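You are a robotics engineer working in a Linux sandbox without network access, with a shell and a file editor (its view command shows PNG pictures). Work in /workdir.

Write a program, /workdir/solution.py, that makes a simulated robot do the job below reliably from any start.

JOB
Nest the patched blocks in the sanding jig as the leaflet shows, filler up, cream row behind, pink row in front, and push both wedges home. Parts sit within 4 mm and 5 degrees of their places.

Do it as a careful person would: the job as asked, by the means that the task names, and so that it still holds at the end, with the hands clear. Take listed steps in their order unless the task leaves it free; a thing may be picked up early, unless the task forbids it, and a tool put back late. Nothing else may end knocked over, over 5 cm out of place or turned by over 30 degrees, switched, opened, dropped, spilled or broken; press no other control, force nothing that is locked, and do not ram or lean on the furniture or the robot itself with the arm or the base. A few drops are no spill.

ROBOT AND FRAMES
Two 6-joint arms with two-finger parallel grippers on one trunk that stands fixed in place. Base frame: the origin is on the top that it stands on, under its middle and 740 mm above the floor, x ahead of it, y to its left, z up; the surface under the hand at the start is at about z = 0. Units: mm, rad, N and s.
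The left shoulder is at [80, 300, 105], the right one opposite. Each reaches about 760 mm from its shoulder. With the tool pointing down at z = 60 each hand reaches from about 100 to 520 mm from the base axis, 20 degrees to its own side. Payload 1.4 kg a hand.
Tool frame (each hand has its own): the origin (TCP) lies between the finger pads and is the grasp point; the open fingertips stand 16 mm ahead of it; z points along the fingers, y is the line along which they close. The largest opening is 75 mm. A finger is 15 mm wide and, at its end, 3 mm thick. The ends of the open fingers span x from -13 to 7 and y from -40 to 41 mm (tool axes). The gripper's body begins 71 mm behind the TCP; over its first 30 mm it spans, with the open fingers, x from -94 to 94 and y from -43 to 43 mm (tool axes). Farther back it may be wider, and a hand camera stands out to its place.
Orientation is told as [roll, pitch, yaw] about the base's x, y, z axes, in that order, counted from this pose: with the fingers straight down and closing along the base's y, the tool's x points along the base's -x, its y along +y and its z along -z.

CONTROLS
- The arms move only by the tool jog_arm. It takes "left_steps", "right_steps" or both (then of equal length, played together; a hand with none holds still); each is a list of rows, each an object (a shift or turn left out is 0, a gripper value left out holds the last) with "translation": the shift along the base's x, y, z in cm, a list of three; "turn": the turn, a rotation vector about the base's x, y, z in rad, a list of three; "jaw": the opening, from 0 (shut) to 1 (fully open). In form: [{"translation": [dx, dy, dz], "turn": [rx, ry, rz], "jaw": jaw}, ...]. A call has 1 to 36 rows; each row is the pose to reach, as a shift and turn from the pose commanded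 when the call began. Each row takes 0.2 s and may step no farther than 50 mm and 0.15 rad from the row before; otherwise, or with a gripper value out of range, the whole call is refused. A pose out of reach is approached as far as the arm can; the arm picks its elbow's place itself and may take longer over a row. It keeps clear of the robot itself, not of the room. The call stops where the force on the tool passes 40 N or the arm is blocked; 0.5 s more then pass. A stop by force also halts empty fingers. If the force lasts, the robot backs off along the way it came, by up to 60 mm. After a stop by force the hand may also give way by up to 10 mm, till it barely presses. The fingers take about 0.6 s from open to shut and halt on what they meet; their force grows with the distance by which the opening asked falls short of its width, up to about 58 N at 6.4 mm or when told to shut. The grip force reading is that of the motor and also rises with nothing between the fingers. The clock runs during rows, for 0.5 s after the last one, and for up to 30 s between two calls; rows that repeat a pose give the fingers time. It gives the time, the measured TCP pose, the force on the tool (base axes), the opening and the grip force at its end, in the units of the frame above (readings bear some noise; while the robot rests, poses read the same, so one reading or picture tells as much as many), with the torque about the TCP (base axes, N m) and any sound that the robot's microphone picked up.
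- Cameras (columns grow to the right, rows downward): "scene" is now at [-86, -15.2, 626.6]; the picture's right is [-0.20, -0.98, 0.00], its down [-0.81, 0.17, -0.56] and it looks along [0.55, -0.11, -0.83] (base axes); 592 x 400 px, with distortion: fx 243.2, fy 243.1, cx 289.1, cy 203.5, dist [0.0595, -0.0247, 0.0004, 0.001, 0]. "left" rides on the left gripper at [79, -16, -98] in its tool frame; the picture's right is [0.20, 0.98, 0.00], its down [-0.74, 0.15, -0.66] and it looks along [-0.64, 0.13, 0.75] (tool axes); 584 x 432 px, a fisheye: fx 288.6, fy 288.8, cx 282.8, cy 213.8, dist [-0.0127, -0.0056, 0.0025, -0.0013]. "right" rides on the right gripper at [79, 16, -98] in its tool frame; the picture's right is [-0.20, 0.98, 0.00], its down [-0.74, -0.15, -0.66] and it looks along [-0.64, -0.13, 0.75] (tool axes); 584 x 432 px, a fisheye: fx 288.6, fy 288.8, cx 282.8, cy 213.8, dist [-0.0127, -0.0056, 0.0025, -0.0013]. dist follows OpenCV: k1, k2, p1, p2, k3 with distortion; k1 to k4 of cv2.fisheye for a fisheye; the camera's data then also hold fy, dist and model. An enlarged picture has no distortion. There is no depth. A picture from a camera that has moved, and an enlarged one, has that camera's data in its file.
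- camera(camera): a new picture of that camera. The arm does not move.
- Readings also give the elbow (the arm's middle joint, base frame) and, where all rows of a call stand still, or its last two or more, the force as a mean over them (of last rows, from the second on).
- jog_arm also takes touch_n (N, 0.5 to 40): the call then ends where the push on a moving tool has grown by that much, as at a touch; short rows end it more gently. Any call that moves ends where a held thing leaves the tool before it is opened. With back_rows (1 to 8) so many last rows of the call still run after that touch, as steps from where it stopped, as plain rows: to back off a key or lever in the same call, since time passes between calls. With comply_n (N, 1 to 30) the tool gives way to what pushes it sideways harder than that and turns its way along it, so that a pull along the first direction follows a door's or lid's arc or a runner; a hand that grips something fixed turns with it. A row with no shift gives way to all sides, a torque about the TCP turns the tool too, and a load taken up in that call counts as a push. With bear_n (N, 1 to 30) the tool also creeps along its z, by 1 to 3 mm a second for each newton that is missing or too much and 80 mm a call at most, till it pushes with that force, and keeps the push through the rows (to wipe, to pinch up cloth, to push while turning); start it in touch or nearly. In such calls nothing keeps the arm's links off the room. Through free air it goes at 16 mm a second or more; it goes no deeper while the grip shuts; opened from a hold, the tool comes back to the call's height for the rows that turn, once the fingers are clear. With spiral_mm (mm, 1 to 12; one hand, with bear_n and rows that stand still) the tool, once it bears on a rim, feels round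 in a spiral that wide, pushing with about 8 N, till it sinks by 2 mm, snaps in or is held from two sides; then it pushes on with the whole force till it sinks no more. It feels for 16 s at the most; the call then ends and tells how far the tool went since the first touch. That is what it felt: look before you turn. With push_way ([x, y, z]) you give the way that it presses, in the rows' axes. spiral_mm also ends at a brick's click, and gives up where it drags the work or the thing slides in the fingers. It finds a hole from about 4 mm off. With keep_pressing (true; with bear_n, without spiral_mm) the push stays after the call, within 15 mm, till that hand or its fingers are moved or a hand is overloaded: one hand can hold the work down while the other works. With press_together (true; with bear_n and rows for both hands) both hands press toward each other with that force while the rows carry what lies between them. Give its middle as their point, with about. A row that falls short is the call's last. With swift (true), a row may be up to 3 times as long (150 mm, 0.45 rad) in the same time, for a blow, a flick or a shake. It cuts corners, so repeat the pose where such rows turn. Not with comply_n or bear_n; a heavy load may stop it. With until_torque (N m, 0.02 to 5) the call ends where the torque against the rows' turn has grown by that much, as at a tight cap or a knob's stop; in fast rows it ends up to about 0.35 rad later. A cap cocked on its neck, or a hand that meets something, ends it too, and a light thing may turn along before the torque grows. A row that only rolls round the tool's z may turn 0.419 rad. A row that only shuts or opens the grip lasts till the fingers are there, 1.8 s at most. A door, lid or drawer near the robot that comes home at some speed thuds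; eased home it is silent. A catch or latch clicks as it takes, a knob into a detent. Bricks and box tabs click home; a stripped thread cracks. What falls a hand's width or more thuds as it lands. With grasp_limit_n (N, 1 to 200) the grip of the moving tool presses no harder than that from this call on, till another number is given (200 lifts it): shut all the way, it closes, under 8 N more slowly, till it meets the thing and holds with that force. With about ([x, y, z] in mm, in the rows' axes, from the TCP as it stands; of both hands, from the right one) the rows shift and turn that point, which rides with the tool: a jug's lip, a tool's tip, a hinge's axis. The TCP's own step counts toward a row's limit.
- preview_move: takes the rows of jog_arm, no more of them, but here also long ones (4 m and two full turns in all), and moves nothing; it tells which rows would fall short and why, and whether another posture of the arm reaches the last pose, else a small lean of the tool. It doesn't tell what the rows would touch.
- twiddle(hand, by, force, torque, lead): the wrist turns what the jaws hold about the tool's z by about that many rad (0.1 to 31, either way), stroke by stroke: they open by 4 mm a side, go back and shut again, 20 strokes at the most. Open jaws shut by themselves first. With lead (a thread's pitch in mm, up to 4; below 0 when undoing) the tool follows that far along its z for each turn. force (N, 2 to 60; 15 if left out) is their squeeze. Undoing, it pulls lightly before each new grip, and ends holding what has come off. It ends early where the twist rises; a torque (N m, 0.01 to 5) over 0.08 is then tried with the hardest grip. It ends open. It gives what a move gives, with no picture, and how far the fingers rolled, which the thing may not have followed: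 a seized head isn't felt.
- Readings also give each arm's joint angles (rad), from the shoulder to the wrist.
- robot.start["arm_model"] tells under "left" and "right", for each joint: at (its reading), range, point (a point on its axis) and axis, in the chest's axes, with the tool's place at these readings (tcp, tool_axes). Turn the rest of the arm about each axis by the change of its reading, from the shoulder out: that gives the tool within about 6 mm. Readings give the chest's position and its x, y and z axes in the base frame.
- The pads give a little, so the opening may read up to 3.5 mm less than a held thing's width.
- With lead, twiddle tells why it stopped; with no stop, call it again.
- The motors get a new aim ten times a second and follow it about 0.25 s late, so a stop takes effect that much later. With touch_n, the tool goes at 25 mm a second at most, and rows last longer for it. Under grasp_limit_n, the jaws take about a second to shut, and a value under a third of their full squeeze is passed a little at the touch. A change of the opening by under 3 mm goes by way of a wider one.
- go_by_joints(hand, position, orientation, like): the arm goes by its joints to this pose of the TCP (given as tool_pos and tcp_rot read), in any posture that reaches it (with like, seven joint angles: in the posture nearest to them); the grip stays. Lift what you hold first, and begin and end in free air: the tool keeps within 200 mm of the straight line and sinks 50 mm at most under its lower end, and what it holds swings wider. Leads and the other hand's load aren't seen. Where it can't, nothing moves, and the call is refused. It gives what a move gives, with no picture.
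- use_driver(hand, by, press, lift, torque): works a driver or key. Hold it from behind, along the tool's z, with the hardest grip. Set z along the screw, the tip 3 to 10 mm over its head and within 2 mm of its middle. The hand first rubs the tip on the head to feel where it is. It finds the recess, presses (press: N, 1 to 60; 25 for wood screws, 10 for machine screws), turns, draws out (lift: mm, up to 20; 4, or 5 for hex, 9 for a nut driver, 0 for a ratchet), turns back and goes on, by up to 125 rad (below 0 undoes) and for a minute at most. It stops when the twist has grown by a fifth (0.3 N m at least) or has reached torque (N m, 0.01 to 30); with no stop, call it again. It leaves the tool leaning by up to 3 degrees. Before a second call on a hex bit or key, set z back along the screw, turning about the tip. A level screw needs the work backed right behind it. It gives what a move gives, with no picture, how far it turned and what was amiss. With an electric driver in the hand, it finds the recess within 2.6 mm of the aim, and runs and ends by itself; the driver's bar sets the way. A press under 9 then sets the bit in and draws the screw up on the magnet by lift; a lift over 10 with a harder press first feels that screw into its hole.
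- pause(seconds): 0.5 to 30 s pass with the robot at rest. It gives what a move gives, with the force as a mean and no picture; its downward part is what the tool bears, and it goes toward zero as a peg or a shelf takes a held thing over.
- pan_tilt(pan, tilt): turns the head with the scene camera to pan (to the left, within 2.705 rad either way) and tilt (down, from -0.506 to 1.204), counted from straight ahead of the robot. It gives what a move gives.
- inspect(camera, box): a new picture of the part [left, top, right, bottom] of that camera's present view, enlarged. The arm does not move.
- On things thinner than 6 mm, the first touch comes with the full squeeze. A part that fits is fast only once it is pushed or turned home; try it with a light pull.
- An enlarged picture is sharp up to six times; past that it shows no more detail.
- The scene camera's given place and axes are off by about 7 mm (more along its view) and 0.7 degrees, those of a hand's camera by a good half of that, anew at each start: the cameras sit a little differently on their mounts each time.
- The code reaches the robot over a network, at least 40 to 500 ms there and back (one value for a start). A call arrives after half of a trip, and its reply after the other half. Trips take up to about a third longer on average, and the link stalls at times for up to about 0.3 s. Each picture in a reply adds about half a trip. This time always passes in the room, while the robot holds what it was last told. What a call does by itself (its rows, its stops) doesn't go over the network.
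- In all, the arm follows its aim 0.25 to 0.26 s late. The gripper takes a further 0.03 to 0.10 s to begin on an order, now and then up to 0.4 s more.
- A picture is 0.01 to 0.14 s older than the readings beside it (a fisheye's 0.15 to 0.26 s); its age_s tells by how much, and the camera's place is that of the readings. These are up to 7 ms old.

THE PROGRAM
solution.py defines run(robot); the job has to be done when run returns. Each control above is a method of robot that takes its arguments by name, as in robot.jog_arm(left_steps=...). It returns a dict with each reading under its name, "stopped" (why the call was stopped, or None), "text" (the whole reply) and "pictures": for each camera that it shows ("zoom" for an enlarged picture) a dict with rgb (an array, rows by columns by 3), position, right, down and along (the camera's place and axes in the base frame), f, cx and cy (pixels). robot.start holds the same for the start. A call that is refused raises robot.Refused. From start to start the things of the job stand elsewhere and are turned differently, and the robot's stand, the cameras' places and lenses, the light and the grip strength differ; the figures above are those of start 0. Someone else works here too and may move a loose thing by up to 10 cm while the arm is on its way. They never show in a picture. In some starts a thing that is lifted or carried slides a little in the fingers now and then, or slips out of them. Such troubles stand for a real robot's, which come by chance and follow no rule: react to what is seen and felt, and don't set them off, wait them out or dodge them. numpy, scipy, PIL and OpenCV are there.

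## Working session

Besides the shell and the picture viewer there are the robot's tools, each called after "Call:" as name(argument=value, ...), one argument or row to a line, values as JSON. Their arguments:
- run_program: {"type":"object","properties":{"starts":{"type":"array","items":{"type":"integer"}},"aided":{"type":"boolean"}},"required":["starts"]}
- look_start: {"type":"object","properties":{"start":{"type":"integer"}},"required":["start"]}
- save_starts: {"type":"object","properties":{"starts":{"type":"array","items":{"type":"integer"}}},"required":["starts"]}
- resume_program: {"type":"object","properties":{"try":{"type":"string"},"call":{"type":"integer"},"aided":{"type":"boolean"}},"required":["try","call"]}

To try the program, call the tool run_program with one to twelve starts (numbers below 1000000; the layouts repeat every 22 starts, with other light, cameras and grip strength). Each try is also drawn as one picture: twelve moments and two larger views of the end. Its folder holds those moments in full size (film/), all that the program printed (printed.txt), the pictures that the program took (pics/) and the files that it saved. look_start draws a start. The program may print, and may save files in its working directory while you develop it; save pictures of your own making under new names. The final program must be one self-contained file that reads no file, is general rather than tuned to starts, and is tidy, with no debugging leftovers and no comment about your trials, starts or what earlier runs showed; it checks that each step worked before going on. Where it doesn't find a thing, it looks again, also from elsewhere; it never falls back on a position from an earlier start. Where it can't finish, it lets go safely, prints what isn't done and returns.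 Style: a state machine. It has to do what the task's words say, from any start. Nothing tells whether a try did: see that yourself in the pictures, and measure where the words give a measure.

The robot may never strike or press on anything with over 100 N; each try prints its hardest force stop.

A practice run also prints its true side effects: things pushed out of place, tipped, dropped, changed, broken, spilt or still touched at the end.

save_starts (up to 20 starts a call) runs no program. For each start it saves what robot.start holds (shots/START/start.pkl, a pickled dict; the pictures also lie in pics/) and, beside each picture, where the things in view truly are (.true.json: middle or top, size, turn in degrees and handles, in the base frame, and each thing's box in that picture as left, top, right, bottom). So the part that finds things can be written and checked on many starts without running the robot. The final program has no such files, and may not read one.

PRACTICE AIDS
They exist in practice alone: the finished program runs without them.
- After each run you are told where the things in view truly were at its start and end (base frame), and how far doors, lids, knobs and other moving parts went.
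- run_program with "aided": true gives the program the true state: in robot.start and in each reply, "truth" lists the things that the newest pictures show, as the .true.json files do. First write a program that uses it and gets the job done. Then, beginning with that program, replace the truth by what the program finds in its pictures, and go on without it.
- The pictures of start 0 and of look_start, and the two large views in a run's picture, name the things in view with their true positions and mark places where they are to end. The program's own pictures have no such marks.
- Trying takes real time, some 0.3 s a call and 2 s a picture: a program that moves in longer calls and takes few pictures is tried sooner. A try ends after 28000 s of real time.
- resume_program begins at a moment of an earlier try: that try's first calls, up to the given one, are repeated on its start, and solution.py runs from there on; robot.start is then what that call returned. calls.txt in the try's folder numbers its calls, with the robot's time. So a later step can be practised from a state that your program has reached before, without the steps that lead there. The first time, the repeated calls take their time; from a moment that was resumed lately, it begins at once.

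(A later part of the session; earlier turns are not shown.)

```bash
cd /workdir && cat src/e_arm.py src/f_scene.py
```

```text
from d_find import *


# ---------------------------------------------------------------- the arms

class Trouble(Exception):
    """A step did not come out as planned."""


ROW_MM, ROW_RAD, ROWS = 45.0, 0.13, 36

# What makes the true tool pose differ from the read one, as means and spreads: joint offsets,
# give under the hand's weight, the base against the scene, the tool against the wrist.
ERROR_MEAN = np.r_[np.zeros(6), -0.004, -0.001, -0.009, -0.02, np.zeros(12)]
ERROR_SPREAD = np.r_[0.01, 0.01, 0.008, 0.02, 0.035, 0.03, 0.002, 0.003, 0.004, 0.004,
                     9, 9, 2, 0.3 * DEG, DEG, DEG, 1, 1, 2, 0.3 * DEG, 0.3 * DEG, DEG]
PLAY = spread(0.9, 0.6, 0.2, 0.2)
SLIDE = np.diag(np.square([1.5, 0.5, 1.5, 0.7 * DEG, 2 * DEG, 0.7 * DEG]))     # of a part between the pads


def error_slopes(side, reading):
    """How each of those errors nudges the tool."""
    q = joints_for(side, reading)
    frames = arm_frames(side, np.where(np.isnan(q), [0, 1.2, CRANK, 0.5, np.pi / 2, 0], q))
    point, axes = reading[:3, 3], reading[:3, :3]
    hinges = [frame[:3, k] * sign for frame, k, sign in zip(frames, (2, 1, 1, 1, 0, 2), (-side, 1, 1, 1, side, side))]
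    joints = np.array([np.r_[np.cross(hinge, point - frame[:3, 3]), hinge] for hinge, frame in zip(hinges, frames)]).T
    load = (lever(axes @ [-25, 0, -95]) @ joints)[2, 1:5] / [300, 300, 100, 100]
    return np.hstack([joints, joints[:, 1:5] * load, lever(point - arm_base(side)), np.kron(np.eye(2), axes)])


class Rig:
    """The robot's calls; every reply brings both arms up to date."""

    def __init__(self, robot):
        self.robot = robot
        self.arms = [Arm(self, name, robot.start) for name in SIDES]

    def call(self, control, **arguments):
        try:
            reply = getattr(self.robot, control)(**arguments)
        except self.robot.Refused as refusal:
            raise Trouble(f"{control} was refused: {refusal}") from refusal
        if "left_tool_pos" in reply:
            for arm in self.arms:
                arm.note(reply)
        return reply

    def view(self, camera, box=None):
        if box is None:
            return View(self.call("camera", camera=camera)["pictures"][camera])
        return View(self.call("inspect", camera=camera, box=[int(edge) for edge in box])["pictures"]["zoom"])

    def other(self, arm):
        return self.arms[arm is self.arms[0]]

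    def bodies(self):
        return [thing for arm in self.arms for thing in arm.body()]


class Arm:
    """One arm. Its poses are true ones, as far as its camera has shown how its readings err."""

    def __init__(self, rig, name, start):
        self.rig, self.name, self.side = rig, name, SIDES[name]
        self.note(start)
        self.aim = self.reading
        self.mount = None
        self.errors, self.doubt = ERROR_MEAN.copy(), np.diag(ERROR_SPREAD ** 2)
        self.local_error = np.zeros(6)
        self.held = None    # the part between the fingers, posed in the tool's frame
        self.barred = []    # tool poses at which the robot would not go on

    def note(self, reply):
        self.reading = shift(*reply[self.name + "_tool_pos"])
        self.reading[:3, :3] = Rotation.from_euler("xyz", reply[self.name + "_tcp_rot"]).as_matrix() @ DOWN[:3, :3]
        self.opening = reply[self.name + "_opening"]

    def error_at(self, reading):
        return error_slopes(self.side, reading) @ self.errors + self.local_error

    @property
    def tool(self):
        return nudged(self.reading, self.error_at(self.reading))

    @property
    def load(self):
        """The held part, where it is now."""
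        return self.held.at(self.tool @ self.held.pose)

    def lead(self, most):
        """How far the command is ahead of the soft arm, cut to so many mm."""
        return at_most(self.aim[:3, 3] - self.reading[:3, 3], most)

    def reading_for(self, tool):
        reading = tool
        for _ in range(3):
            reading = nudged(tool, -self.error_at(reading))
        return reading

    def joints(self, tools):
        """The true joint angles for one or many tool poses."""
        base = shift(*arm_base(self.side))
        base_error = nudged(base, self.errors[10:16]) @ inverse(base)
        return joints_for(self.side, inverse(base_error) @ tools @ inverse(nudged(np.eye(4), self.errors[16:])))

    def room(self, tools):
        q = self.joints(np.asarray(tools))
        return np.minimum(room_in(q), room_in(q - self.errors[:6]))

    def body(self):
        return hand_of(self.tool, self.opening) + links_of(self.side, joints_for(self.side, self.reading))

    # ------------------------------------------------------------ moving

    def rows_along(self, start, path, pace):
        """Readings one row apart along the path, setting off and arriving gently."""
        poses = [start] + [self.reading_for(tool) for tool in path]
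        steps = [step_between(a, b) for a, b in zip(poses, poses[1:])]
        lengths = [max(np.linalg.norm(s[:3]) / ROW_MM, np.linalg.norm(s[3:]) / ROW_RAD) / pace + 1e-6 for s in steps]
        marks = np.r_[0, np.cumsum(lengths)]
        count = int(marks[-1] + 1.5) + (2 if marks[-1] > 1 else 0)
        speeds = np.minimum(1, np.minimum(np.arange(count) + 1, np.arange(count, 0, -1) - 0.3) / 2.5)
        rows = []
        for mark in np.cumsum(speeds) / speeds.sum() * marks[-1]:
            k = min(np.searchsorted(marks, mark) - 1, len(steps) - 1)
            rows.append(nudged(poses[k], steps[k] * (mark - marks[k]) / lengths[k]))
        return rows

    def send(self, rows, opening=None, **options):
        """Plays rows of readings. Returns why the arm was stopped, if it was."""
        while rows:
            now, rows = rows[:ROWS], rows[ROWS:]
            steps = [step_between(self.aim, row) for row in now]
            jaw = {} if opening is None else {"jaw": float(np.clip(opening / WIDEST, 0, 1))}
            steps = [{"translation": (step[:3] / 10).tolist(), "turn": step[3:].tolist(), **jaw} for step in steps]
            reply = self.rig.call("jog_arm", **{self.name + "_steps": steps}, **options)
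            trace("send", self.name, len(now), opening, options, reply["stopped"] and reply["stopped"][:60], step_between(now[-1], self.reading) * U, reply[self.name + "_wrist_force"], self.opening)  #dev
            if "out of reach" in reply["text"]:
                self.aim = self.reading
                self.barred.append(self.tool)
                raise Trouble(f"the {self.name} arm doesn't reach")
            if reply["stopped"]:
                way = [pose for a, b in zip([self.aim] + now, now) for pose in line(a, b, 1)]
                self.aim = min(way, key=lambda pose: np.dot(apart(pose, self.reading), [1, 100]))
                return reply["stopped"]
            self.aim = now[-1]
        return None

    def move(self, legs, opening=None, pace=1.0, **options):
        """Moves along legs, each a list of tool poses. Returns why the arm was stopped, if it was."""
        rows = [self.aim]
        for leg in legs:
            rows += self.rows_along(rows[-1], leg, pace)
        return self.send(rows[1:] + rows[-1:], opening, **options)

    def go(self, legs, opening=None, pace=1.0, **options):
        """A move that should meet nothing."""
        stopped = self.move(legs, opening, pace, **options)
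        if stopped:
            raise Trouble(f"the {self.name} arm was stopped: {stopped}")
        if apart(self.aim, self.reading)[0] > 14:
            raise Trouble(f"the {self.name} arm is held back")

    def set_jaw(self, opening, **options):
        return self.send([self.aim] * 3, opening, **options)

    # ------------------------------------------------------------ the hand's camera

    def find_mount(self):
        """Finds how the camera really sits from where it shows the fingers. Ends with them open."""
        views, fingers = [], []
        for opening in (30, WIDEST):
            self.set_jaw(opening)
            views.append(self.rig.view(self.name))
            fingers.append(fingers_of(np.eye(4), self.opening))
        views[0].pose = told = inverse(self.reading) @ views[-1].told
        trials = np.pad(lattice(*[np.arange(-12, 12.1, 1.5)] * 3), ((0, 0), (0, 3)))
        fits = []
        for step in best_steps(views[0], fingers[0], [], np.zeros(3), trials, 3, outline_only=True):
            views[0].pose = nudged(told, -step)
            fit_camera(views, fingers, [], spread(4, 4, 0.3, 0.3), prior=told, outline_only=True)
            shares = [agreement([view], own, outline_only=True)[0] for view, own in zip(views, fingers)]
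            fits.append((np.mean(shares), views[0].pose))
        share, self.mount = max(fits, key=lambda fit: fit[0])
        trace("mount", self.name, share, step_between(told, self.mount) * U)  #dev
        return share > 0.5

    def snap(self):
        """A picture from the hand's camera, without the hand and what it holds, whose pose is brought up to date."""
        view = self.rig.view(self.name)
        view.pose = self.mount
        view.mask_out(hand_of(np.eye(4), self.opening)[:3], 4)
        if self.held:
            self.fit_held(view)
            view.mask_out([self.held], 4)
        view.pose = self.tool @ self.mount
        return view

    def fit_held(self, view):
        held, before = self.held, self.held.pose
        to_part = lever(before[:3, 3] - [0, 0, TIP - 4])
        fits = []
        for scale in (1, 3, 8):
            covariance = to_part @ SLIDE @ np.diag([scale, 1, scale, 1, scale, 1]) ** 2 @ to_part.T
            held.pose = before
            for step in best_steps(view, [held], [], before[:3, 3], draws(covariance, 2000), 2):
                held.pose = nudged(before, step)
                fit_thing([view], held, [], covariance, prior=before)
                fits.append((agreement([view], [held])[0], held.pose))
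            share, held.pose = max(fits, key=lambda fit: fit[0])
            if share > 0.8:
                break
        trace("held", share, scale, step_between(before, held.pose) * U)  #dev
        if share < 0.5:
            held.pose = before
            raise Trouble(f"the {self.name} hand's camera doesn't show the part in the fingers")

    def locate(self, view, things, others):
        """Poses the hand's view among the things, and learns from it. Returns whether they fit."""
        slopes = error_slopes(self.side, self.reading)
        tool = nudged(self.reading, slopes @ self.errors)
        prior = tool @ self.mount
        to_camera = lever(prior[:3, 3] - tool[:3, 3])
        expected = slopes @ self.doubt @ slopes.T + PLAY
        covariance = to_camera @ expected @ to_camera.T
        view.pose = prior
        fits = []
        for step in best_steps(view, things, others, prior[:3, 3], draws(3 * covariance, 4000), 3, blur=2):
            view.pose = nudged(prior, -step)
            left = fit_camera([view], [things], others, 2 * covariance, (8, 5, 3, 2, 2), prior)
            fits.append((*agreement([view], things, others), view.pose, left))
            if fits[-1][0] > 0.7:
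                break
        share, shown, view.pose, left = max(fits, key=lambda fit: fit[0])
        found = step_between(tool, view.pose @ inverse(self.mount))
        trace("locate", self.name, share, shown, found * U, "exp", np.sqrt(np.diag(expected))[:3], "left", np.sqrt(np.diag(left)) * U)  #dev
        if share < 0.45 or shown < 25:
            view.pose = self.tool @ self.mount
            return False
        to_tool = np.linalg.inv(to_camera)
        gain = self.doubt @ slopes.T @ np.linalg.inv(expected)
        self.errors += gain @ found
        self.doubt -= gain @ (expected - to_tool @ left @ to_tool.T / 2) @ gain.T
        self.local_error = found - slopes @ gain @ found
        return True
from e_arm import *


# ---------------------------------------------------------------- what lies where

PINKISH = 0.035
ROUGHLY, CLOSELY = (6.5, 8 * DEG), (3.8, 4.5 * DEG)     # how a part sits in its place before and after clamping


class Scene:
    """The jig, the leaflet and the parts, as last seen."""

    def __init__(self, rig):
        self.rig = rig
        self.jig = self.leaflet = None
        self.parts, self.misfits = [], []   # misfits lie near their places, but not near enough
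        self.changed = False                # whether a part has gone from where it lay since the last survey
        self.camera_error = np.eye(4)
        self.cells = self.unseen = None     # spots on the bench, and how much each is worth a look

    def things(self, but=None):
        return [thing for thing in [self.jig, self.leaflet] + self.parts if thing and thing is not but]

    def obstacles(self, but=None):
        wall = [Thing("wall", WALL, self.jig.pose)] if self.jig else []
        return self.things(but) + wall + STAND + [TABLE]

    def bench(self):
        return Area(self.jig.pose, (-520, 230), (-600, 600))

    def board(self):
        return Area(self.jig.pose, (-260, 80), (-260, 260))

    def missing(self, shape):
        kinds = [kind for kind in COUNTS if SHAPES[kind] is shape]
        return sum(COUNTS[kind] for kind in kinds) - sum(part.shape is shape for part in self.parts)

    # ------------------------------------------------------------ the head's camera

    def head_view(self, box=None):
        view = self.rig.view("scene", box)
        view.pose = view.told @ self.camera_error
        view.mask_out(self.rig.bodies(), 1)
        return view

    def close_up(self, whole, points):
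        """An enlarged picture of the part of the whole view that holds the points."""
        pixels = whole.project(points)
        size = np.array(whole.rgb.shape[1::-1])
        half = size * np.clip((np.ptp(pixels, axis=0) / size).max() * 1.06, 1 / 6, 1) / 2
        middle = np.clip((pixels.min(0) + pixels.max(0)) / 2, half, size - half)
        return self.head_view([*(middle - half), *(middle + half)])

    def tiles(self, whole):
        """Enlarged pictures that cover the bench."""
        pixels = whole.project(self.bench().grid(20, 20)).reshape(-1, 2)
        pixels = pixels[whole.usable(pixels)]
        size = np.array(whole.rgb.shape[1::-1]) / 2.8
        low, high = pixels.min(0), pixels.max(0)
        counts = np.ceil((high - low - 6) / (size - 6)).astype(int)
        corners = lattice(*[np.linspace(a, max(a, b - s), n) for a, b, s, n in zip(low, high, size, counts)])
        views = []
        for corner in corners:
            inside = ((pixels >= corner) & (pixels <= corner + size)).all(1)
            if inside.sum() > 15:
                views.append(self.head_view([*corner, *np.minimum(corner + size, whole.rgb.shape[1::-1])]))
                pixels = pixels[~inside]
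        return views

    def find_jig(self, whole):
        """Finds the jig, and from its known size how the head's camera really sits."""
        note_table_tone(whole, Area(np.eye(4), (0, 550), (-450, 450)), [])
        for pose in candidates([whole], JIG, Area(np.eye(4), (50, 800), (-650, 650)), 0, 3, pitch=4.0):
            jig = Thing("jig", JIG, pose)
            fit_thing([whole], jig, [], spread(5, 0.001, 0.001, 2), (3, 2, 2))
            view = self.close_up(whole, apply(jig.pose, JIG.corners))
            fit_camera([view], [[jig]], [], spread(8, 10, 1, 1), (10, 8, 6, 4, 3, 2, 2), view.told)
            share = agreement([view], [jig])[0]
            trace("jig", xyw(jig.pose), share, step_between(view.told, view.pose) * U)  #dev
            if share > 0.55:
                self.jig, self.camera_error = jig, inverse(view.told) @ view.pose
                whole.pose = whole.told @ self.camera_error
                return True
        return False

    def find_leaflet(self, whole):
        fits = []
        for y in (-140, -70, 0, 70, 140):
            leaflet = Thing("leaflet", LEAFLET, self.jig.pose @ shift(130, y))
            trials = lattice(np.arange(-60, 61, 5), np.arange(-50, 51, 5), [0], [0], [0], np.arange(-14, 15) * DEG)
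            trials[:, :2] = trials[:, :2] @ self.jig.pose[:2, :2].T
            leaflet.pose = nudged(leaflet.pose, best_steps(whole, [leaflet], [], leaflet.pose[:3, 3], trials, blur=1)[0])
            fit_thing([whole], leaflet, [], spread(10, 0.001, 0.001, 3), (5, 4, 3, 2, 2))
            fits.append((agreement([whole], [leaflet])[0], leaflet))
        share, leaflet = max(fits, key=lambda fit: fit[0])
        trace("leaflet", xyw(inverse(self.jig.pose) @ leaflet.pose), [round(f[0], 2) for f in fits])  #dev
        if share > 0.5:
            self.leaflet = leaflet

    # ------------------------------------------------------------ the parts

    def name(self, views, part):
        """Gives the part its kind by the tone of its top, if that shows and suits its shape."""
        tones = top_tones(views, part, self.things(but=part))
        if len(tones) >= 6 and likeness(tones, part.shape).mean() > 0.4:
            part.redness = np.median(tones[:, 0])
            part.kind = {BAR: "bar", WEDGE: "wedge", BLOCK: "pink" if part.redness > PINKISH else "cream"}[part.shape]

    def sort_blocks(self):
        """With all blocks in sight and falling into two halves by tone, the redder half is pink."""
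        blocks = sorted((part for part in self.parts if part.shape is BLOCK), key=lambda part: part.redness)
        if not self.missing(BLOCK) and np.diff([block.redness for block in blocks]).argmax() == COUNTS["cream"] - 1:
            for k, block in enumerate(blocks):
                block.kind = "cream" if k < COUNTS["cream"] else "pink"
            trace("redness", np.array([block.redness for block in blocks]))  #dev

    def overlaps(self, part):
        return clearance(part.skin(), self.things(but=part), 1) < -4 or clearance(
            apply(part.pose, part.shape.skin * [0.9, 0.4, 0] + [0, 0, 10]), self.things(but=part), 1) < -2

    def floor_at(self, pose):
        return BOARD if self.jig.gap(np.r_[pose[:2, 3], 1]) < 0 else 0.0

    def fit_lying(self, views, part):
        """Fits a part that lies flat. Returns the share of its edges borne out and the weight of all."""
        others = self.things(but=part)
        fit_thing(views, part, others, LYING, (4, 3, 2, 2))
        if part.shape is BAR:
            slid = [part.at(part.pose @ shift(x)) for x in np.arange(-120, 121, 4)]
            part.pose = max(slid, key=lambda bar: np.prod(agreement(views, [bar], others))).pose
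            fit_thing(views, part, others, LYING, (4, 3, 2, 2))
        return agreement(views, [part], others)

    def find_parts(self, views, area, floor=0.0):
        """Looks in the views for the parts that are missing."""
        for shape in (BAR, WEDGE, BLOCK):
            if not self.missing(shape):
                continue
            found = []
            for pose in candidates(views, shape, area, floor, COUNTS["pink"] * 2 * (shape is BLOCK) + 6):
                part = Thing(None, shape, pose)
                own = in_sight(views, part)
                if own and self.floor_at(pose) == floor and not self.overlaps(part):
                    found.append((*self.fit_lying(own, part), part, own))
            for share, shown, part, own in sorted(found, key=lambda fit: -fit[0] ** 4 * fit[1]):
                if share > 0.8 and shown > 30 and self.missing(shape) and not self.overlaps(part):
                    self.name(own, part)
                    if part.kind:
                        self.parts.append(part)
                if share > 0.6 and (part.kind or not self.overlaps(part)): trace("part", part.kind, xyw(self.on_jig(part)), floor, share, shown)  #dev
        self.sort_blocks()

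    def track(self, views, part):
        """Refits a known part. Returns whether the views show it there, or None if they show too little."""
        own, others = in_sight(views, part), self.things(but=part)
        if not own:
            return None
        trial = part.at(part.pose)
        fit_thing(own, trial, others, LYING)
        share, shown = agreement(own, [trial], others)
        trace("track", part.kind, xyw(self.on_jig(trial)), xyw(trial.pose) - xyw(part.pose), share, shown)  #dev
        if shown < 30:
            return None
        found = bool(share > 0.6 and self.jig.gap(apply(trial.pose, trial.shape.rim) + [0, 0, 2]).min() > -1.8)
        if found:
            part.pose = trial.pose
        return found

    def confirm(self, views, part):
        """Refits a part, afresh from its place if it has one, and forgets it if the views deny it."""
        found = self.track(views, part)
        for place in PLACES:
            if found is False and self.sits(part, place):
                twin = part.at(self.jig.pose @ place.pose)
                self.parts.remove(part)
                found = self.track(views, twin)
                self.parts.append(part)
                part.pose = twin.pose
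        if found is False:
            self.forget(part)

    def forget(self, part):
        self.parts.remove(part)
        self.changed = True

    def survey(self):
        """Brings everything up to date with the head's camera. Returns whether the jig is in sight."""
        whole = self.head_view()
        if not self.jig and not self.find_jig(whole):
            return False
        if not self.leaflet:
            self.find_leaflet(whole)
        views = self.tiles(whole)
        for view in views:
            note_table_tone(view, self.bench(), self.things())
        for part in list(self.parts):
            self.confirm(views, part)
        self.changed = False
        self.find_parts(views, self.bench())
        self.find_parts(views, self.board(), BOARD)
        self.cells = self.bench().grid(25, 15).reshape(-1, 3)
        seen = np.any([view.usable(view.project(self.cells)) for view in views], axis=0)
        self.unseen = np.where(seen, 0.03, 1.0) * (np.abs(apply(inverse(self.jig.pose), self.cells)[:, 1]) < 540)
        return True

    def look(self, arm, sure=True, moved=None):
        """Takes a picture with the hand's camera, finds the hand from it, and checks the parts near by."""
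        view = arm.snap()
        robot = self.rig.other(arm).body() + arm.body()[4:6]
        located = arm.locate(view, [self.jig] + [part for part in self.parts if part is not moved], self.things() + robot)
        if sure and not located:
            raise Trouble(f"the {arm.name} hand's camera doesn't show what was expected")
        view.mask_out(robot)
        for part in [part for part in self.parts if located and part is not moved]:
            if apart(part.pose, arm.tool)[0] < 90 + part.shape.radius:
                if not self.is_loose(part):
                    self.track([view], part)
                else:
                    share, shown = agreement([view], [part], self.things())
                    self.changed |= bool(share < 0.4 and shown > 50)
        return view

    def look_for_parts(self, arm):
        view = self.look(arm, sure=False)
        ahead = view.pose[:3, 3] + 200 * view.pose[:3, 2]
        area = Area(shift(*ahead[:2]), (-240, 240), (-240, 240))
        note_table_tone(view, area, self.things())
        for floor in (0.0, BOARD):
            self.find_parts([view], area, floor)

    # ------------------------------------------------------------ parts and places

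    def on_jig(self, part):
        return inverse(self.jig.pose) @ part.pose

    def is_loose(self, part):
        return part.pose[2, 3] < BOARD / 2

    def miss(self, part, pose):
        """The step from a pose in the jig's frame to the part, in that frame."""
        turns = (0, np.pi) if part.shape is BAR else (0,)
        steps = [step_between(pose @ turn(z=angle), self.on_jig(part)) for angle in turns]
        return min(steps, key=lambda step: np.linalg.norm(step[3:]))

    def sits(self, part, place, within=ROUGHLY):
        if part.kind != place.kind or part in self.misfits:
            return False
        miss = self.miss(part, place.pose)
        return np.linalg.norm(miss[:3]) < within[0] and np.linalg.norm(miss[3:]) < within[1]

    def occupant(self, place):
        return next((part for part in self.parts if self.sits(part, place)), None)

    def open_places(self):
        return [place for place in PLACES if not self.occupant(place)]

    def note_misfits(self):
        self.misfits = []
        self.misfits = [part for place in PLACES
                        if not place.push and (part := self.occupant(place)) and not self.sits(part, place, CLOSELY)]

    def spare(self):
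        """The parts that are in no place."""
        return [part for part in self.parts if not any(self.sits(part, place) for place in PLACES)]

    def is_lined_up(self, part, place):
        """Whether the part lies on the board where a push takes it to the place."""
        if not place.push or part.kind != place.kind or self.is_loose(part):
            return False
        miss, way = self.miss(part, place.pose), np.r_[place.push, 0]
        along = miss[:3] @ way
        before, across, turned = {BAR: (20, 3, 4 * DEG), WEDGE: (85, 14, 12 * DEG)}[part.shape]
        return -before < along < 6 and np.linalg.norm(miss[:3] - along * way) < across and abs(miss[5]) < turned
```

```bash
cd /workdir && cat src/g_plan.py
```

```text
from f_scene import *


# ---------------------------------------------------------------- planning

LEANS = np.arange(-50, 51, 5) * DEG
CARRY = 44.0            # height of a carried part's underside
OVER_JIG = 57.0         # the same above the jig


def lowest_at(tool, z):
    """The tool, raised or lowered so that the lowest point of its fingers is at that height."""
    return raised(tool, z - apply(tool, FINGERS[1].corners)[:, 2].min())


class Grip:
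    """A way to hold a part: the tool's pose in the part's frame, and how awkward that is."""

    def __init__(self, shape, station, bite, flip, lean):
        x, y, self.width, off_centre = station
        pads = shift(x, y) @ turn(z=flip) @ turn(y=lean) @ DOWN
        self.pose, self.bite = lowest_at(pads @ shift(1.5, 0, 4 - TIP), shape.height - bite), bite
        self.cost = off_centre + (lean / (25 * DEG)) ** 2


def grips_on(shape, stations, bite):
    return [Grip(shape, station, bite, flip, lean) for station in stations for flip in (0, np.pi) for lean in LEANS]


# Stations are x and y on the part, its width there, and a cost for being off its middle.
STATIONS = {BLOCK: [(0, 0, 35.8, 0)], BAR: [(x, 0, 20, abs(x) / 30) for x in (0, -35, 35, -70, 70)],
            WEDGE: [(42, 0, 38, 0), (8, 8.2, 21.7, 1)]}
SEATING_GRIPS = {shape: grips_on(shape, STATIONS[shape], bite) for shape, bite in ((BLOCK, 8.5), (BAR, 12), (WEDGE, 10))}
DEEP_GRIPS = {shape: grips_on(shape, STATIONS[shape], bite) for shape, bite in ((BLOCK, 16), (BAR, 13), (WEDGE, 14))}


def overshot(slide):
    """The slide, lengthened by what the joints' friction and play swallow."""
    length = np.linalg.norm(slide)
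    return slide * (1 + min(1.0, 1.5 / length)) if length else slide


def parked_tool(side):
    return from_polar(side, [2.4 * side, 335, 125, 0, 0, -0.15])


def parked_body(side):
    return hand_of(parked_tool(side), WIDEST) + links_of(side, joints_for(side, parked_tool(side)))


def within_reach(arm, place):
    """The polar place, drawn toward the middle of the arm's reach as far as it needs."""
    for pull in np.arange(0, 200, 10) * np.sign(380 - place[1]):
        drawn = place + [0, pull, 0, 0, 0, 0]
        if arm.room(from_polar(arm.side, drawn)) > 0.05:
            return drawn
    return place


def above(arm, tool, height):
    return from_polar(arm.side, within_reach(arm, polar(arm.side, raised(tool, height))))


def polar_line(side, a, b):
    count = int(np.abs((b - a) * [max(a[1], b[1]), 1, 1, 200, 200, 200]).max() / 18) + 1
    return [from_polar(side, a + (b - a) * (k + 1) / count) for k in range(count)]


def is_clear(arm, tools, opening, obstacles, margin, held=None):
    """Whether the arm reaches all the poses and keeps off the obstacles and off itself."""
    tools = np.asarray(tools)
    if arm.room(tools).min() < 0.025:
        return False
    hand = hand_of(np.eye(4), opening)
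    fingers = np.vstack([thing.skin() for thing in hand[:2] + [held] * bool(held)])
    body = np.vstack([thing.skin() for thing in hand[2:]])
    for points, gap in ((fingers, margin), (body, margin + 4)):
        if clearance(swept(tools, points), obstacles, gap) < gap:
            return False
    links = [links_of(arm.side, q) for q in arm.joints(tools)]
    if clearance(np.vstack([link.skin() for own in links for link in own[1:]]), obstacles, margin + 8) < margin + 8:
        return False
    whole = np.vstack([fingers, body])
    return all(clearance(apply(tool, whole), own[:2], 20) >= margin + 4 for tool, own in zip(tools, links))


def route(arm, start, goal, opening, obstacles, held=None, radii=(None, 400, 300, 210)):
    """Legs that lead up, round the arm's base and down to the goal, and keep a held part level."""
    a, b = polar(arm.side, start), polar(arm.side, goal)
    lowest = max(a[2], b[2], 0 if held else 90)
    for height in lowest + np.array([0, 18, 45, 100, 180]):
        up, over = (within_reach(arm, np.r_[end[:2], height, end[3:]]) for end in (a, b))
        for radius in radii:
            for early, late in ((a, b), (b, b), (a, a)):
                bends = [np.r_[end[0], radius or end[1], height, axes[3:]] for end, axes in ((up, early), (over, late))]
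                marks = [a, up, *bends, over, b]
                legs = [(polar_line(arm.side, p, q), margin) for p, q, margin in zip(marks, marks[1:], (-4, 9, 9, 9, 0))
                        if np.abs(p - q).max() > 1e-6]
                if all(arm.room(leg).min() > 0.025 for leg, _ in legs) and all(
                        is_clear(arm, leg, opening, obstacles, margin, held) for leg, margin in legs):
                    return [leg for leg, _ in legs] or [[goal]]
    return None


def grip_costs(arm, poses, grips, lift):
    """How awkward each grip is on a part at each of the poses; infinite where the arm can't."""
    tools = np.asarray(poses)[..., None, :, :] @ np.array([grip.pose for grip in grips])
    room = np.minimum(arm.room(tools), arm.room(raised(tools, lift)))
    return np.where(room > 0.06, 0.06 / np.maximum(room, 0.06) + [grip.cost / 2 for grip in grips], np.inf)


class Transfer:
    """One part taken by one arm to a goal: a place in the jig, or a spot on the table."""

    def __init__(self, arm, part, grip, goal, place=None):
        self.arm, self.part, self.grip, self.goal, self.place = arm, part, grip, goal, place
        self.opening = grip.width + 16
        self.release = grip.width + (6 if place and place.push else 13)

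    def way_in(self):
        """The tool's poses from where it looks at the part down to where it grips."""
        tool = self.part.pose @ self.grip.pose
        return [above(self.arm, tool, CARRY), raised(tool, self.grip.bite + 6), tool]

    def way_down(self):
        """The tool's poses from where it looks at the goal down to where it lets go."""
        tool = self.goal @ (inverse(self.arm.held.pose) if self.arm.held else self.grip.pose)
        return [raised(tool, OVER_JIG - BOARD if self.place else CARRY), tool]


class Stroke:
    """Shut fingers that come down on or beside a part and slide it: the tool's poses relative to the part."""

    def __init__(self, arm, part, tools):
        self.arm, self.part = arm, part
        self.relative = [inverse(part.pose) @ tool for tool in tools]

    def tools(self):
        return [self.part.pose @ pose for pose in self.relative]


class Planner:
    """Chooses which arm takes which part, and how."""

    def __init__(self, scene):
        self.scene, self.arms = scene, scene.rig.arms

    def obstacles(self, arm, but=None):
        return self.scene.obstacles(but) + parked_body(-arm.side)

    def goals(self, place):
        goal = self.scene.jig.pose @ place.release
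        return [goal, goal @ turn(z=np.pi)] if place.kind == "bar" else [goal]

    def can_come(self, arm, tool, opening):
        return route(arm, parked_tool(arm.side), tool, opening, self.obstacles(arm))

    def can_pick(self, move):
        """Whether the fingers get down beside the part; narrows their opening as far as that needs."""
        hover, near, tool = move.way_in()
        for play, margin in ((16, 2), (10, 1.5), (5, 0.3)):
            move.opening = move.grip.width + play
            if is_clear(move.arm, line(hover, near, 15) + line(near, tool, 8), move.opening,
                        self.obstacles(move.arm, move.part), margin):
                return True
        return False

    def can_put(self, move):
        return is_clear(move.arm, line(*move.way_down(), 15), move.release, self.obstacles(move.arm, move.part), 0.3)

    def can_carry(self, move):
        held = move.part.at(inverse(move.grip.pose))
        return self.can_come(move.arm, move.way_in()[0], move.opening) and route(
            move.arm, move.way_in()[0], move.way_down()[0], move.grip.width, self.obstacles(move.arm, move.part), held)

    def direct_ways(self, part, place):
        """The transfers of the part straight to the place that the arms reach, with their costs, best first."""
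        grips, ways = SEATING_GRIPS[part.shape], []
        for arm in self.arms:
            for goal in self.goals(place):
                costs = grip_costs(arm, part.pose, grips, 16) + grip_costs(arm, goal, grips, OVER_JIG - BOARD)
                ways += [(cost, Transfer(arm, part, grip, goal, place)) for cost, grip in zip(costs, grips) if cost < 9]
        return sorted(ways, key=lambda way: way[0])

    def ranked(self, parts, places):
        """The parts in the order that suits the first place, given that the others need parts too."""
        costs = np.array([[min([cost for cost, _ in self.direct_ways(part, place)], default=4) for place in places]
                          for part in parts]).clip(0, 4)

        def total(k):
            rest = np.delete(costs, k, 0)[:, 1:]
            return costs[k, 0] + rest[linear_sum_assignment(rest)].sum()

        return [parts[k] for k in sorted(range(len(parts)), key=total)]

    def direct(self, part, place):
        fit = (move for _, move in self.direct_ways(part, place) if self.can_pick(move) and self.can_put(move))
        return next((move for move, _ in zip(fit, range(3)) if self.can_carry(move)), None)

    def free_spots(self, part):
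        """Poses on the table where the part would lie well clear of everything."""
        spots = lattice(np.arange(-420, 61, 35), np.arange(-490, 491, 35), np.arange(12) * 30 * DEG)
        poses = np.array([self.scene.jig.pose @ planar(*spot) for spot in spots])
        points = swept(poses, part.shape.skin[part.shape.skin[:, 2] == FOOT][::5] + [0, 0, 4])
        free = apply(inverse(self.scene.jig.pose), points)[:, 0] > -480
        for thing in self.scene.things(but=part) + STAND:
            near = np.flatnonzero(np.linalg.norm(points - thing.pose[:3, 3], axis=1) < thing.shape.radius + 40)
            free[near] &= thing.gap(points[near] * [1, 1, 0] + [0, 0, 4]) > (45 if thing in STAND else 24)
        return poses[free.reshape(len(poses), -1).all(1)]

    def staged(self, part, place=None):
        """A transfer to a spot on the table; with a place, to one from which it goes there directly."""
        spots = self.free_spots(part)
        costs = np.linalg.norm(spots[:, :3, 3] - part.pose[:3, 3], axis=1) / 400
        if place:
            costs = costs + self.onward_costs(part, spots, place)
        grips = (DEEP_GRIPS if self.scene.is_loose(part) else SEATING_GRIPS)[part.shape]
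        ways = []
        for arm in self.arms:
            picks = grip_costs(arm, part.pose, grips, 22)
            usable = [k for k in np.argsort(picks) if picks[k] < 9]
            usable = (k for k in usable if self.can_pick(Transfer(arm, part, grips[k], None)))
            for k, _ in zip(usable, range(6)):
                totals = costs + picks[k] + grip_costs(arm, spots, grips[k:k + 1], CARRY)[:, 0]
                ways += [(totals[n], Transfer(arm, part, grips[k], spots[n])) for n in np.argsort(totals)[:12]]
        for cost, move in sorted(ways, key=lambda way: way[0])[:30]:
            if cost < np.inf and self.can_put(move) and (not place or self.leads_on(move, place)) and self.can_carry(move):
                return move
        return None

    def onward_costs(self, part, spots, place):
        grips, costs = SEATING_GRIPS[part.shape], np.full(len(spots), np.inf)
        for arm in self.arms:
            for goal in self.goals(place):
                puts = grip_costs(arm, goal, grips, OVER_JIG - BOARD)
                usable = (k for k in np.argsort(puts)
                          if puts[k] < 9 and self.can_put(Transfer(arm, part, grips[k], goal, place)))
                for k, _ in zip(usable, range(4)):
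                    costs = np.minimum(costs, puts[k] + 2 * grip_costs(arm, spots, grips[k:k + 1], CARRY)[:, 0])
        return costs

    def leads_on(self, move, place):
        """Whether the part could go straight to the place after the transfer."""
        pose, move.part.pose = move.part.pose, move.goal
        onward = self.direct(move.part, place)
        move.part.pose = pose
        return onward

    def unloading(self, move):
        """The transfer, turned toward a spot on the table that suits the way the part is held now."""
        arm = move.arm
        spots = self.free_spots(move.part)
        tools = spots @ inverse(arm.held.pose)
        costs = np.linalg.norm(spots[:, :3, 3] - arm.tool[:3, 3], axis=1) + 100 * np.abs(
            arm.joints(tools)[:, 5] - arm.joints(arm.tool)[5])
        costs[~(np.minimum(arm.room(tools), arm.room(raised(tools, CARRY))) > 0.08)] = np.inf
        for k in np.argsort(costs)[:20]:
            new = Transfer(arm, move.part, move.grip, spots[k])
            if self.can_put(new) and route(arm, arm.tool, new.way_down()[0], arm.opening, self.obstacles(arm), arm.held):
                return new
        return None

    # ------------------------------------------------------------ parts that the fingers don't get round

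    def distance(self, part):
        return min(np.linalg.norm(part.pose[:3, 3] - arm_base(arm.side)) for arm in self.arms)

    def slides(self, part):
        """Free straight slides of a loose part, the most useful first."""
        def hardship(pose):
            distance = self.distance(part.at(pose))
            points = apply(pose, part.shape.skin * [0.5, 1, 0] + [0, 0, 5])
            return max(distance - 450, 200 - distance, 0) + 4 * (22 - clearance(points, others, 22))

        others, slides = self.scene.things(but=part) + STAND, []
        least = min(clearance(part.skin(), others, 6), 6) - 0.5
        for angle in np.arange(24) * 15 * DEG:
            way = np.array([np.cos(angle), np.sin(angle), 0])
            for length in np.arange(10, 261, 10):
                if clearance(part.skin() + length * way, others, 6) < least:
                    break
                slides.append((hardship(shift(*length * way) @ part.pose) + 0.15 * length, length * way))
        return [slide for cost, slide in sorted(slides, key=lambda s: s[0]) if cost < hardship(part.pose) - 15]

    def drag(self, part):
        """A stroke that presses on the part's top, so far back that it won't tip, and slides it."""
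        spots = lattice(*[np.arange(low, high, 3) for low, high in zip(part.shape.low[:2], part.shape.high[:2])], [10])
        spots = spots[(part.shape.gap(spots) < -5) & (np.abs(spots[:, 0]) < 45)]
        tried = set()
        for slide in self.slides(part):
            way = slide / np.linalg.norm(slide)
            if tuple(way.round(3)) in tried:
                continue
            tried.add(tuple(way.round(3)))
            steady = spots[part.shape.gap(spots + 1.1 * part.shape.height * way @ part.pose[:3, :3]) < 0]
            points = apply(part.pose, steady) * [1, 1, 0] + [0, 0, part.shape.height]
            askew = np.abs(np.cross(points - part.pose[:3, 3], way)[:, 2])
            for point in points[np.argsort(askew)[:12:3]]:
                stroke = self.stroke_at(part, point, slide)
                if stroke:
                    return stroke
        return None

    def stroke_at(self, part, point, slide):
        arm = min(self.arms, key=lambda arm: np.linalg.norm(point - arm_base(arm.side)))
        bearing = polar(arm.side, shift(*point) @ DOWN)[0]
        for lean, twist in lattice(np.r_[0:71:5, -10, -20, -30] * DEG, [np.pi / 2, -np.pi / 2, 0]):
            tips = shift(*point) @ turn(z=bearing) @ turn(y=-lean) @ turn(z=twist) @ DOWN @ shift(0, 0, -TIP)
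            start = lowest_at(tips, point[2])
            tools = [above(arm, start, 25), start, shift(*slide) @ start]
            if arm.room(tools).min() > 0.04 and is_clear(
                    arm, line(*tools[:2], 10) + line(*tools[1:], 15), 0, self.obstacles(arm, part), 3) and self.can_come(
                    arm, tools[0], 0):
                return Stroke(arm, part, tools)
        return None

    def viewpoints(self):
        """Arms and tool poses from which a hand's camera sees spots worth a look, with those spots, best first."""
        scene, found = self.scene, []
        for arm in self.arms:
            for bearing, radius, twist in lattice(np.arange(-1.2, 2.3, 0.35), [250, 400], [-1.4, -0.7, 0, 0.7, 1.4]):
                tool = from_polar(arm.side, [bearing * arm.side, radius, 120, twist, 0, 0])
                rays = apply(inverse(tool @ arm.mount), scene.cells)
                seen = (np.abs(rays[:, 0]) < 0.7 * rays[:, 2]) & (np.abs(rays[:, 1] / rays[:, 2] + 0.05) < 0.3)
                seen &= np.linalg.norm(rays, axis=1) < 380
                if scene.unseen[seen].sum() > 0.4:
                    found.append((arm, tool, seen))
        return sorted(found, key=lambda view: -scene.unseen[view[2]].sum())

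    # ------------------------------------------------------------ the last millimetres

    def entry(self, load, goal, seen_way):
        """The poses through which a held part goes from above the jig to its goal."""
        if load.shape is BAR:
            end = np.sign(goal[:3, 0] @ seen_way)       # the end that the camera sees goes in first
            tilted = [goal @ shift(x * end, 0, z - BOARD) @ turn(y=2 * DEG * end)
                      for x, z in ((-4.5, OVER_JIG - 3), (-4.5, 31), (2, 31))]
            return tilted + [goal @ shift(1.5 * end, 0, 6), goal]
        if load.shape is WEDGE:
            return [raised(goal, OVER_JIG - BOARD), goal]
        movable = [part for part in self.scene.parts if apart(part.pose, goal)[0] < 60 + part.shape.radius]
        outline = apply(goal, BLOCK.rim[BLOCK.rim[:, 2] == FOOT] + [0, 0, 8])
        offsets = lattice(np.arange(-8, 8.1, 0.5), np.arange(-8, 8.1, 0.5), [0]) @ goal[:3, :3].T
        points = outline + offsets[:, None]
        from_parts = np.min([part.gap(points).min(1) for part in movable] + [np.full(len(offsets), 9)], axis=0)
        from_jig, far = self.scene.jig.gap(points).min(1), np.linalg.norm(offsets, axis=1)
        upper = offsets[np.argmax(np.minimum(from_parts, 3.5) - 0.15 * far)]
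        lower = offsets[np.argmax(np.minimum(np.minimum(from_jig, 2.5), from_parts + 1.8) - 0.15 * far)]
        trace("entry", upper @ self.scene.jig.pose[:3, :3], lower @ self.scene.jig.pose[:3, :3], np.max(np.minimum(from_parts, 3.5)))  #dev
        past, home = upper + overshot(lower - upper), lower + overshot(-lower)
        return [shift(*offset[:2], z - BOARD) @ goal for offset, z in (
            (upper, OVER_JIG - 3), (upper, FENCE + 2), (past, FENCE + 2), (lower, BOARD + 1), (home, BOARD))]

    def push(self, part, place):
        """The stroke that pushes a lined-up part to its place and a little beyond."""
        way, jig = np.r_[place.push, 0.0], self.scene.jig.pose
        home = place.pose[:3, 3] + {BAR: (-10, 0, 0), WEDGE: (-2, -50, 0)}[part.shape]
        left = -(self.scene.miss(part, place.pose)[:3] @ way)
        ways = []
        for flip, lean, side_lean in lattice([0, np.pi], LEANS[2:-2], [0, -15 * DEG, 15 * DEG]):
            tips = shift(*home) @ turn(z=np.arctan2(way[1], way[0]) + np.pi / 2 + flip) @ turn(y=lean) @ turn(x=side_lean)
            tool = lowest_at(tips @ DOWN @ shift(1.5, 0, 6 - TIP), BOARD + 7)
            before, end = (jig @ shift(*way * mm) @ tool for mm in (-left - 11, -5))
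            tools = [raised(before, 34), before, end]
            for arm in self.arms:
                room = arm.room(tools).min()
                if room > 0.06:
                    ways.append((0.06 / room + (lean ** 2 + 4 * side_lean ** 2) / (25 * DEG) ** 2, arm, tools))
        for _, arm, tools in sorted(ways, key=lambda way: way[0]):
            if is_clear(arm, line(*tools[:2], 10), 0, self.obstacles(arm), 1) and is_clear(
                    arm, line(*tools[1:], 10), 0, self.obstacles(arm, part), 1) and self.can_come(arm, tools[0], 0):
                return Stroke(arm, part, tools)
        return None
```

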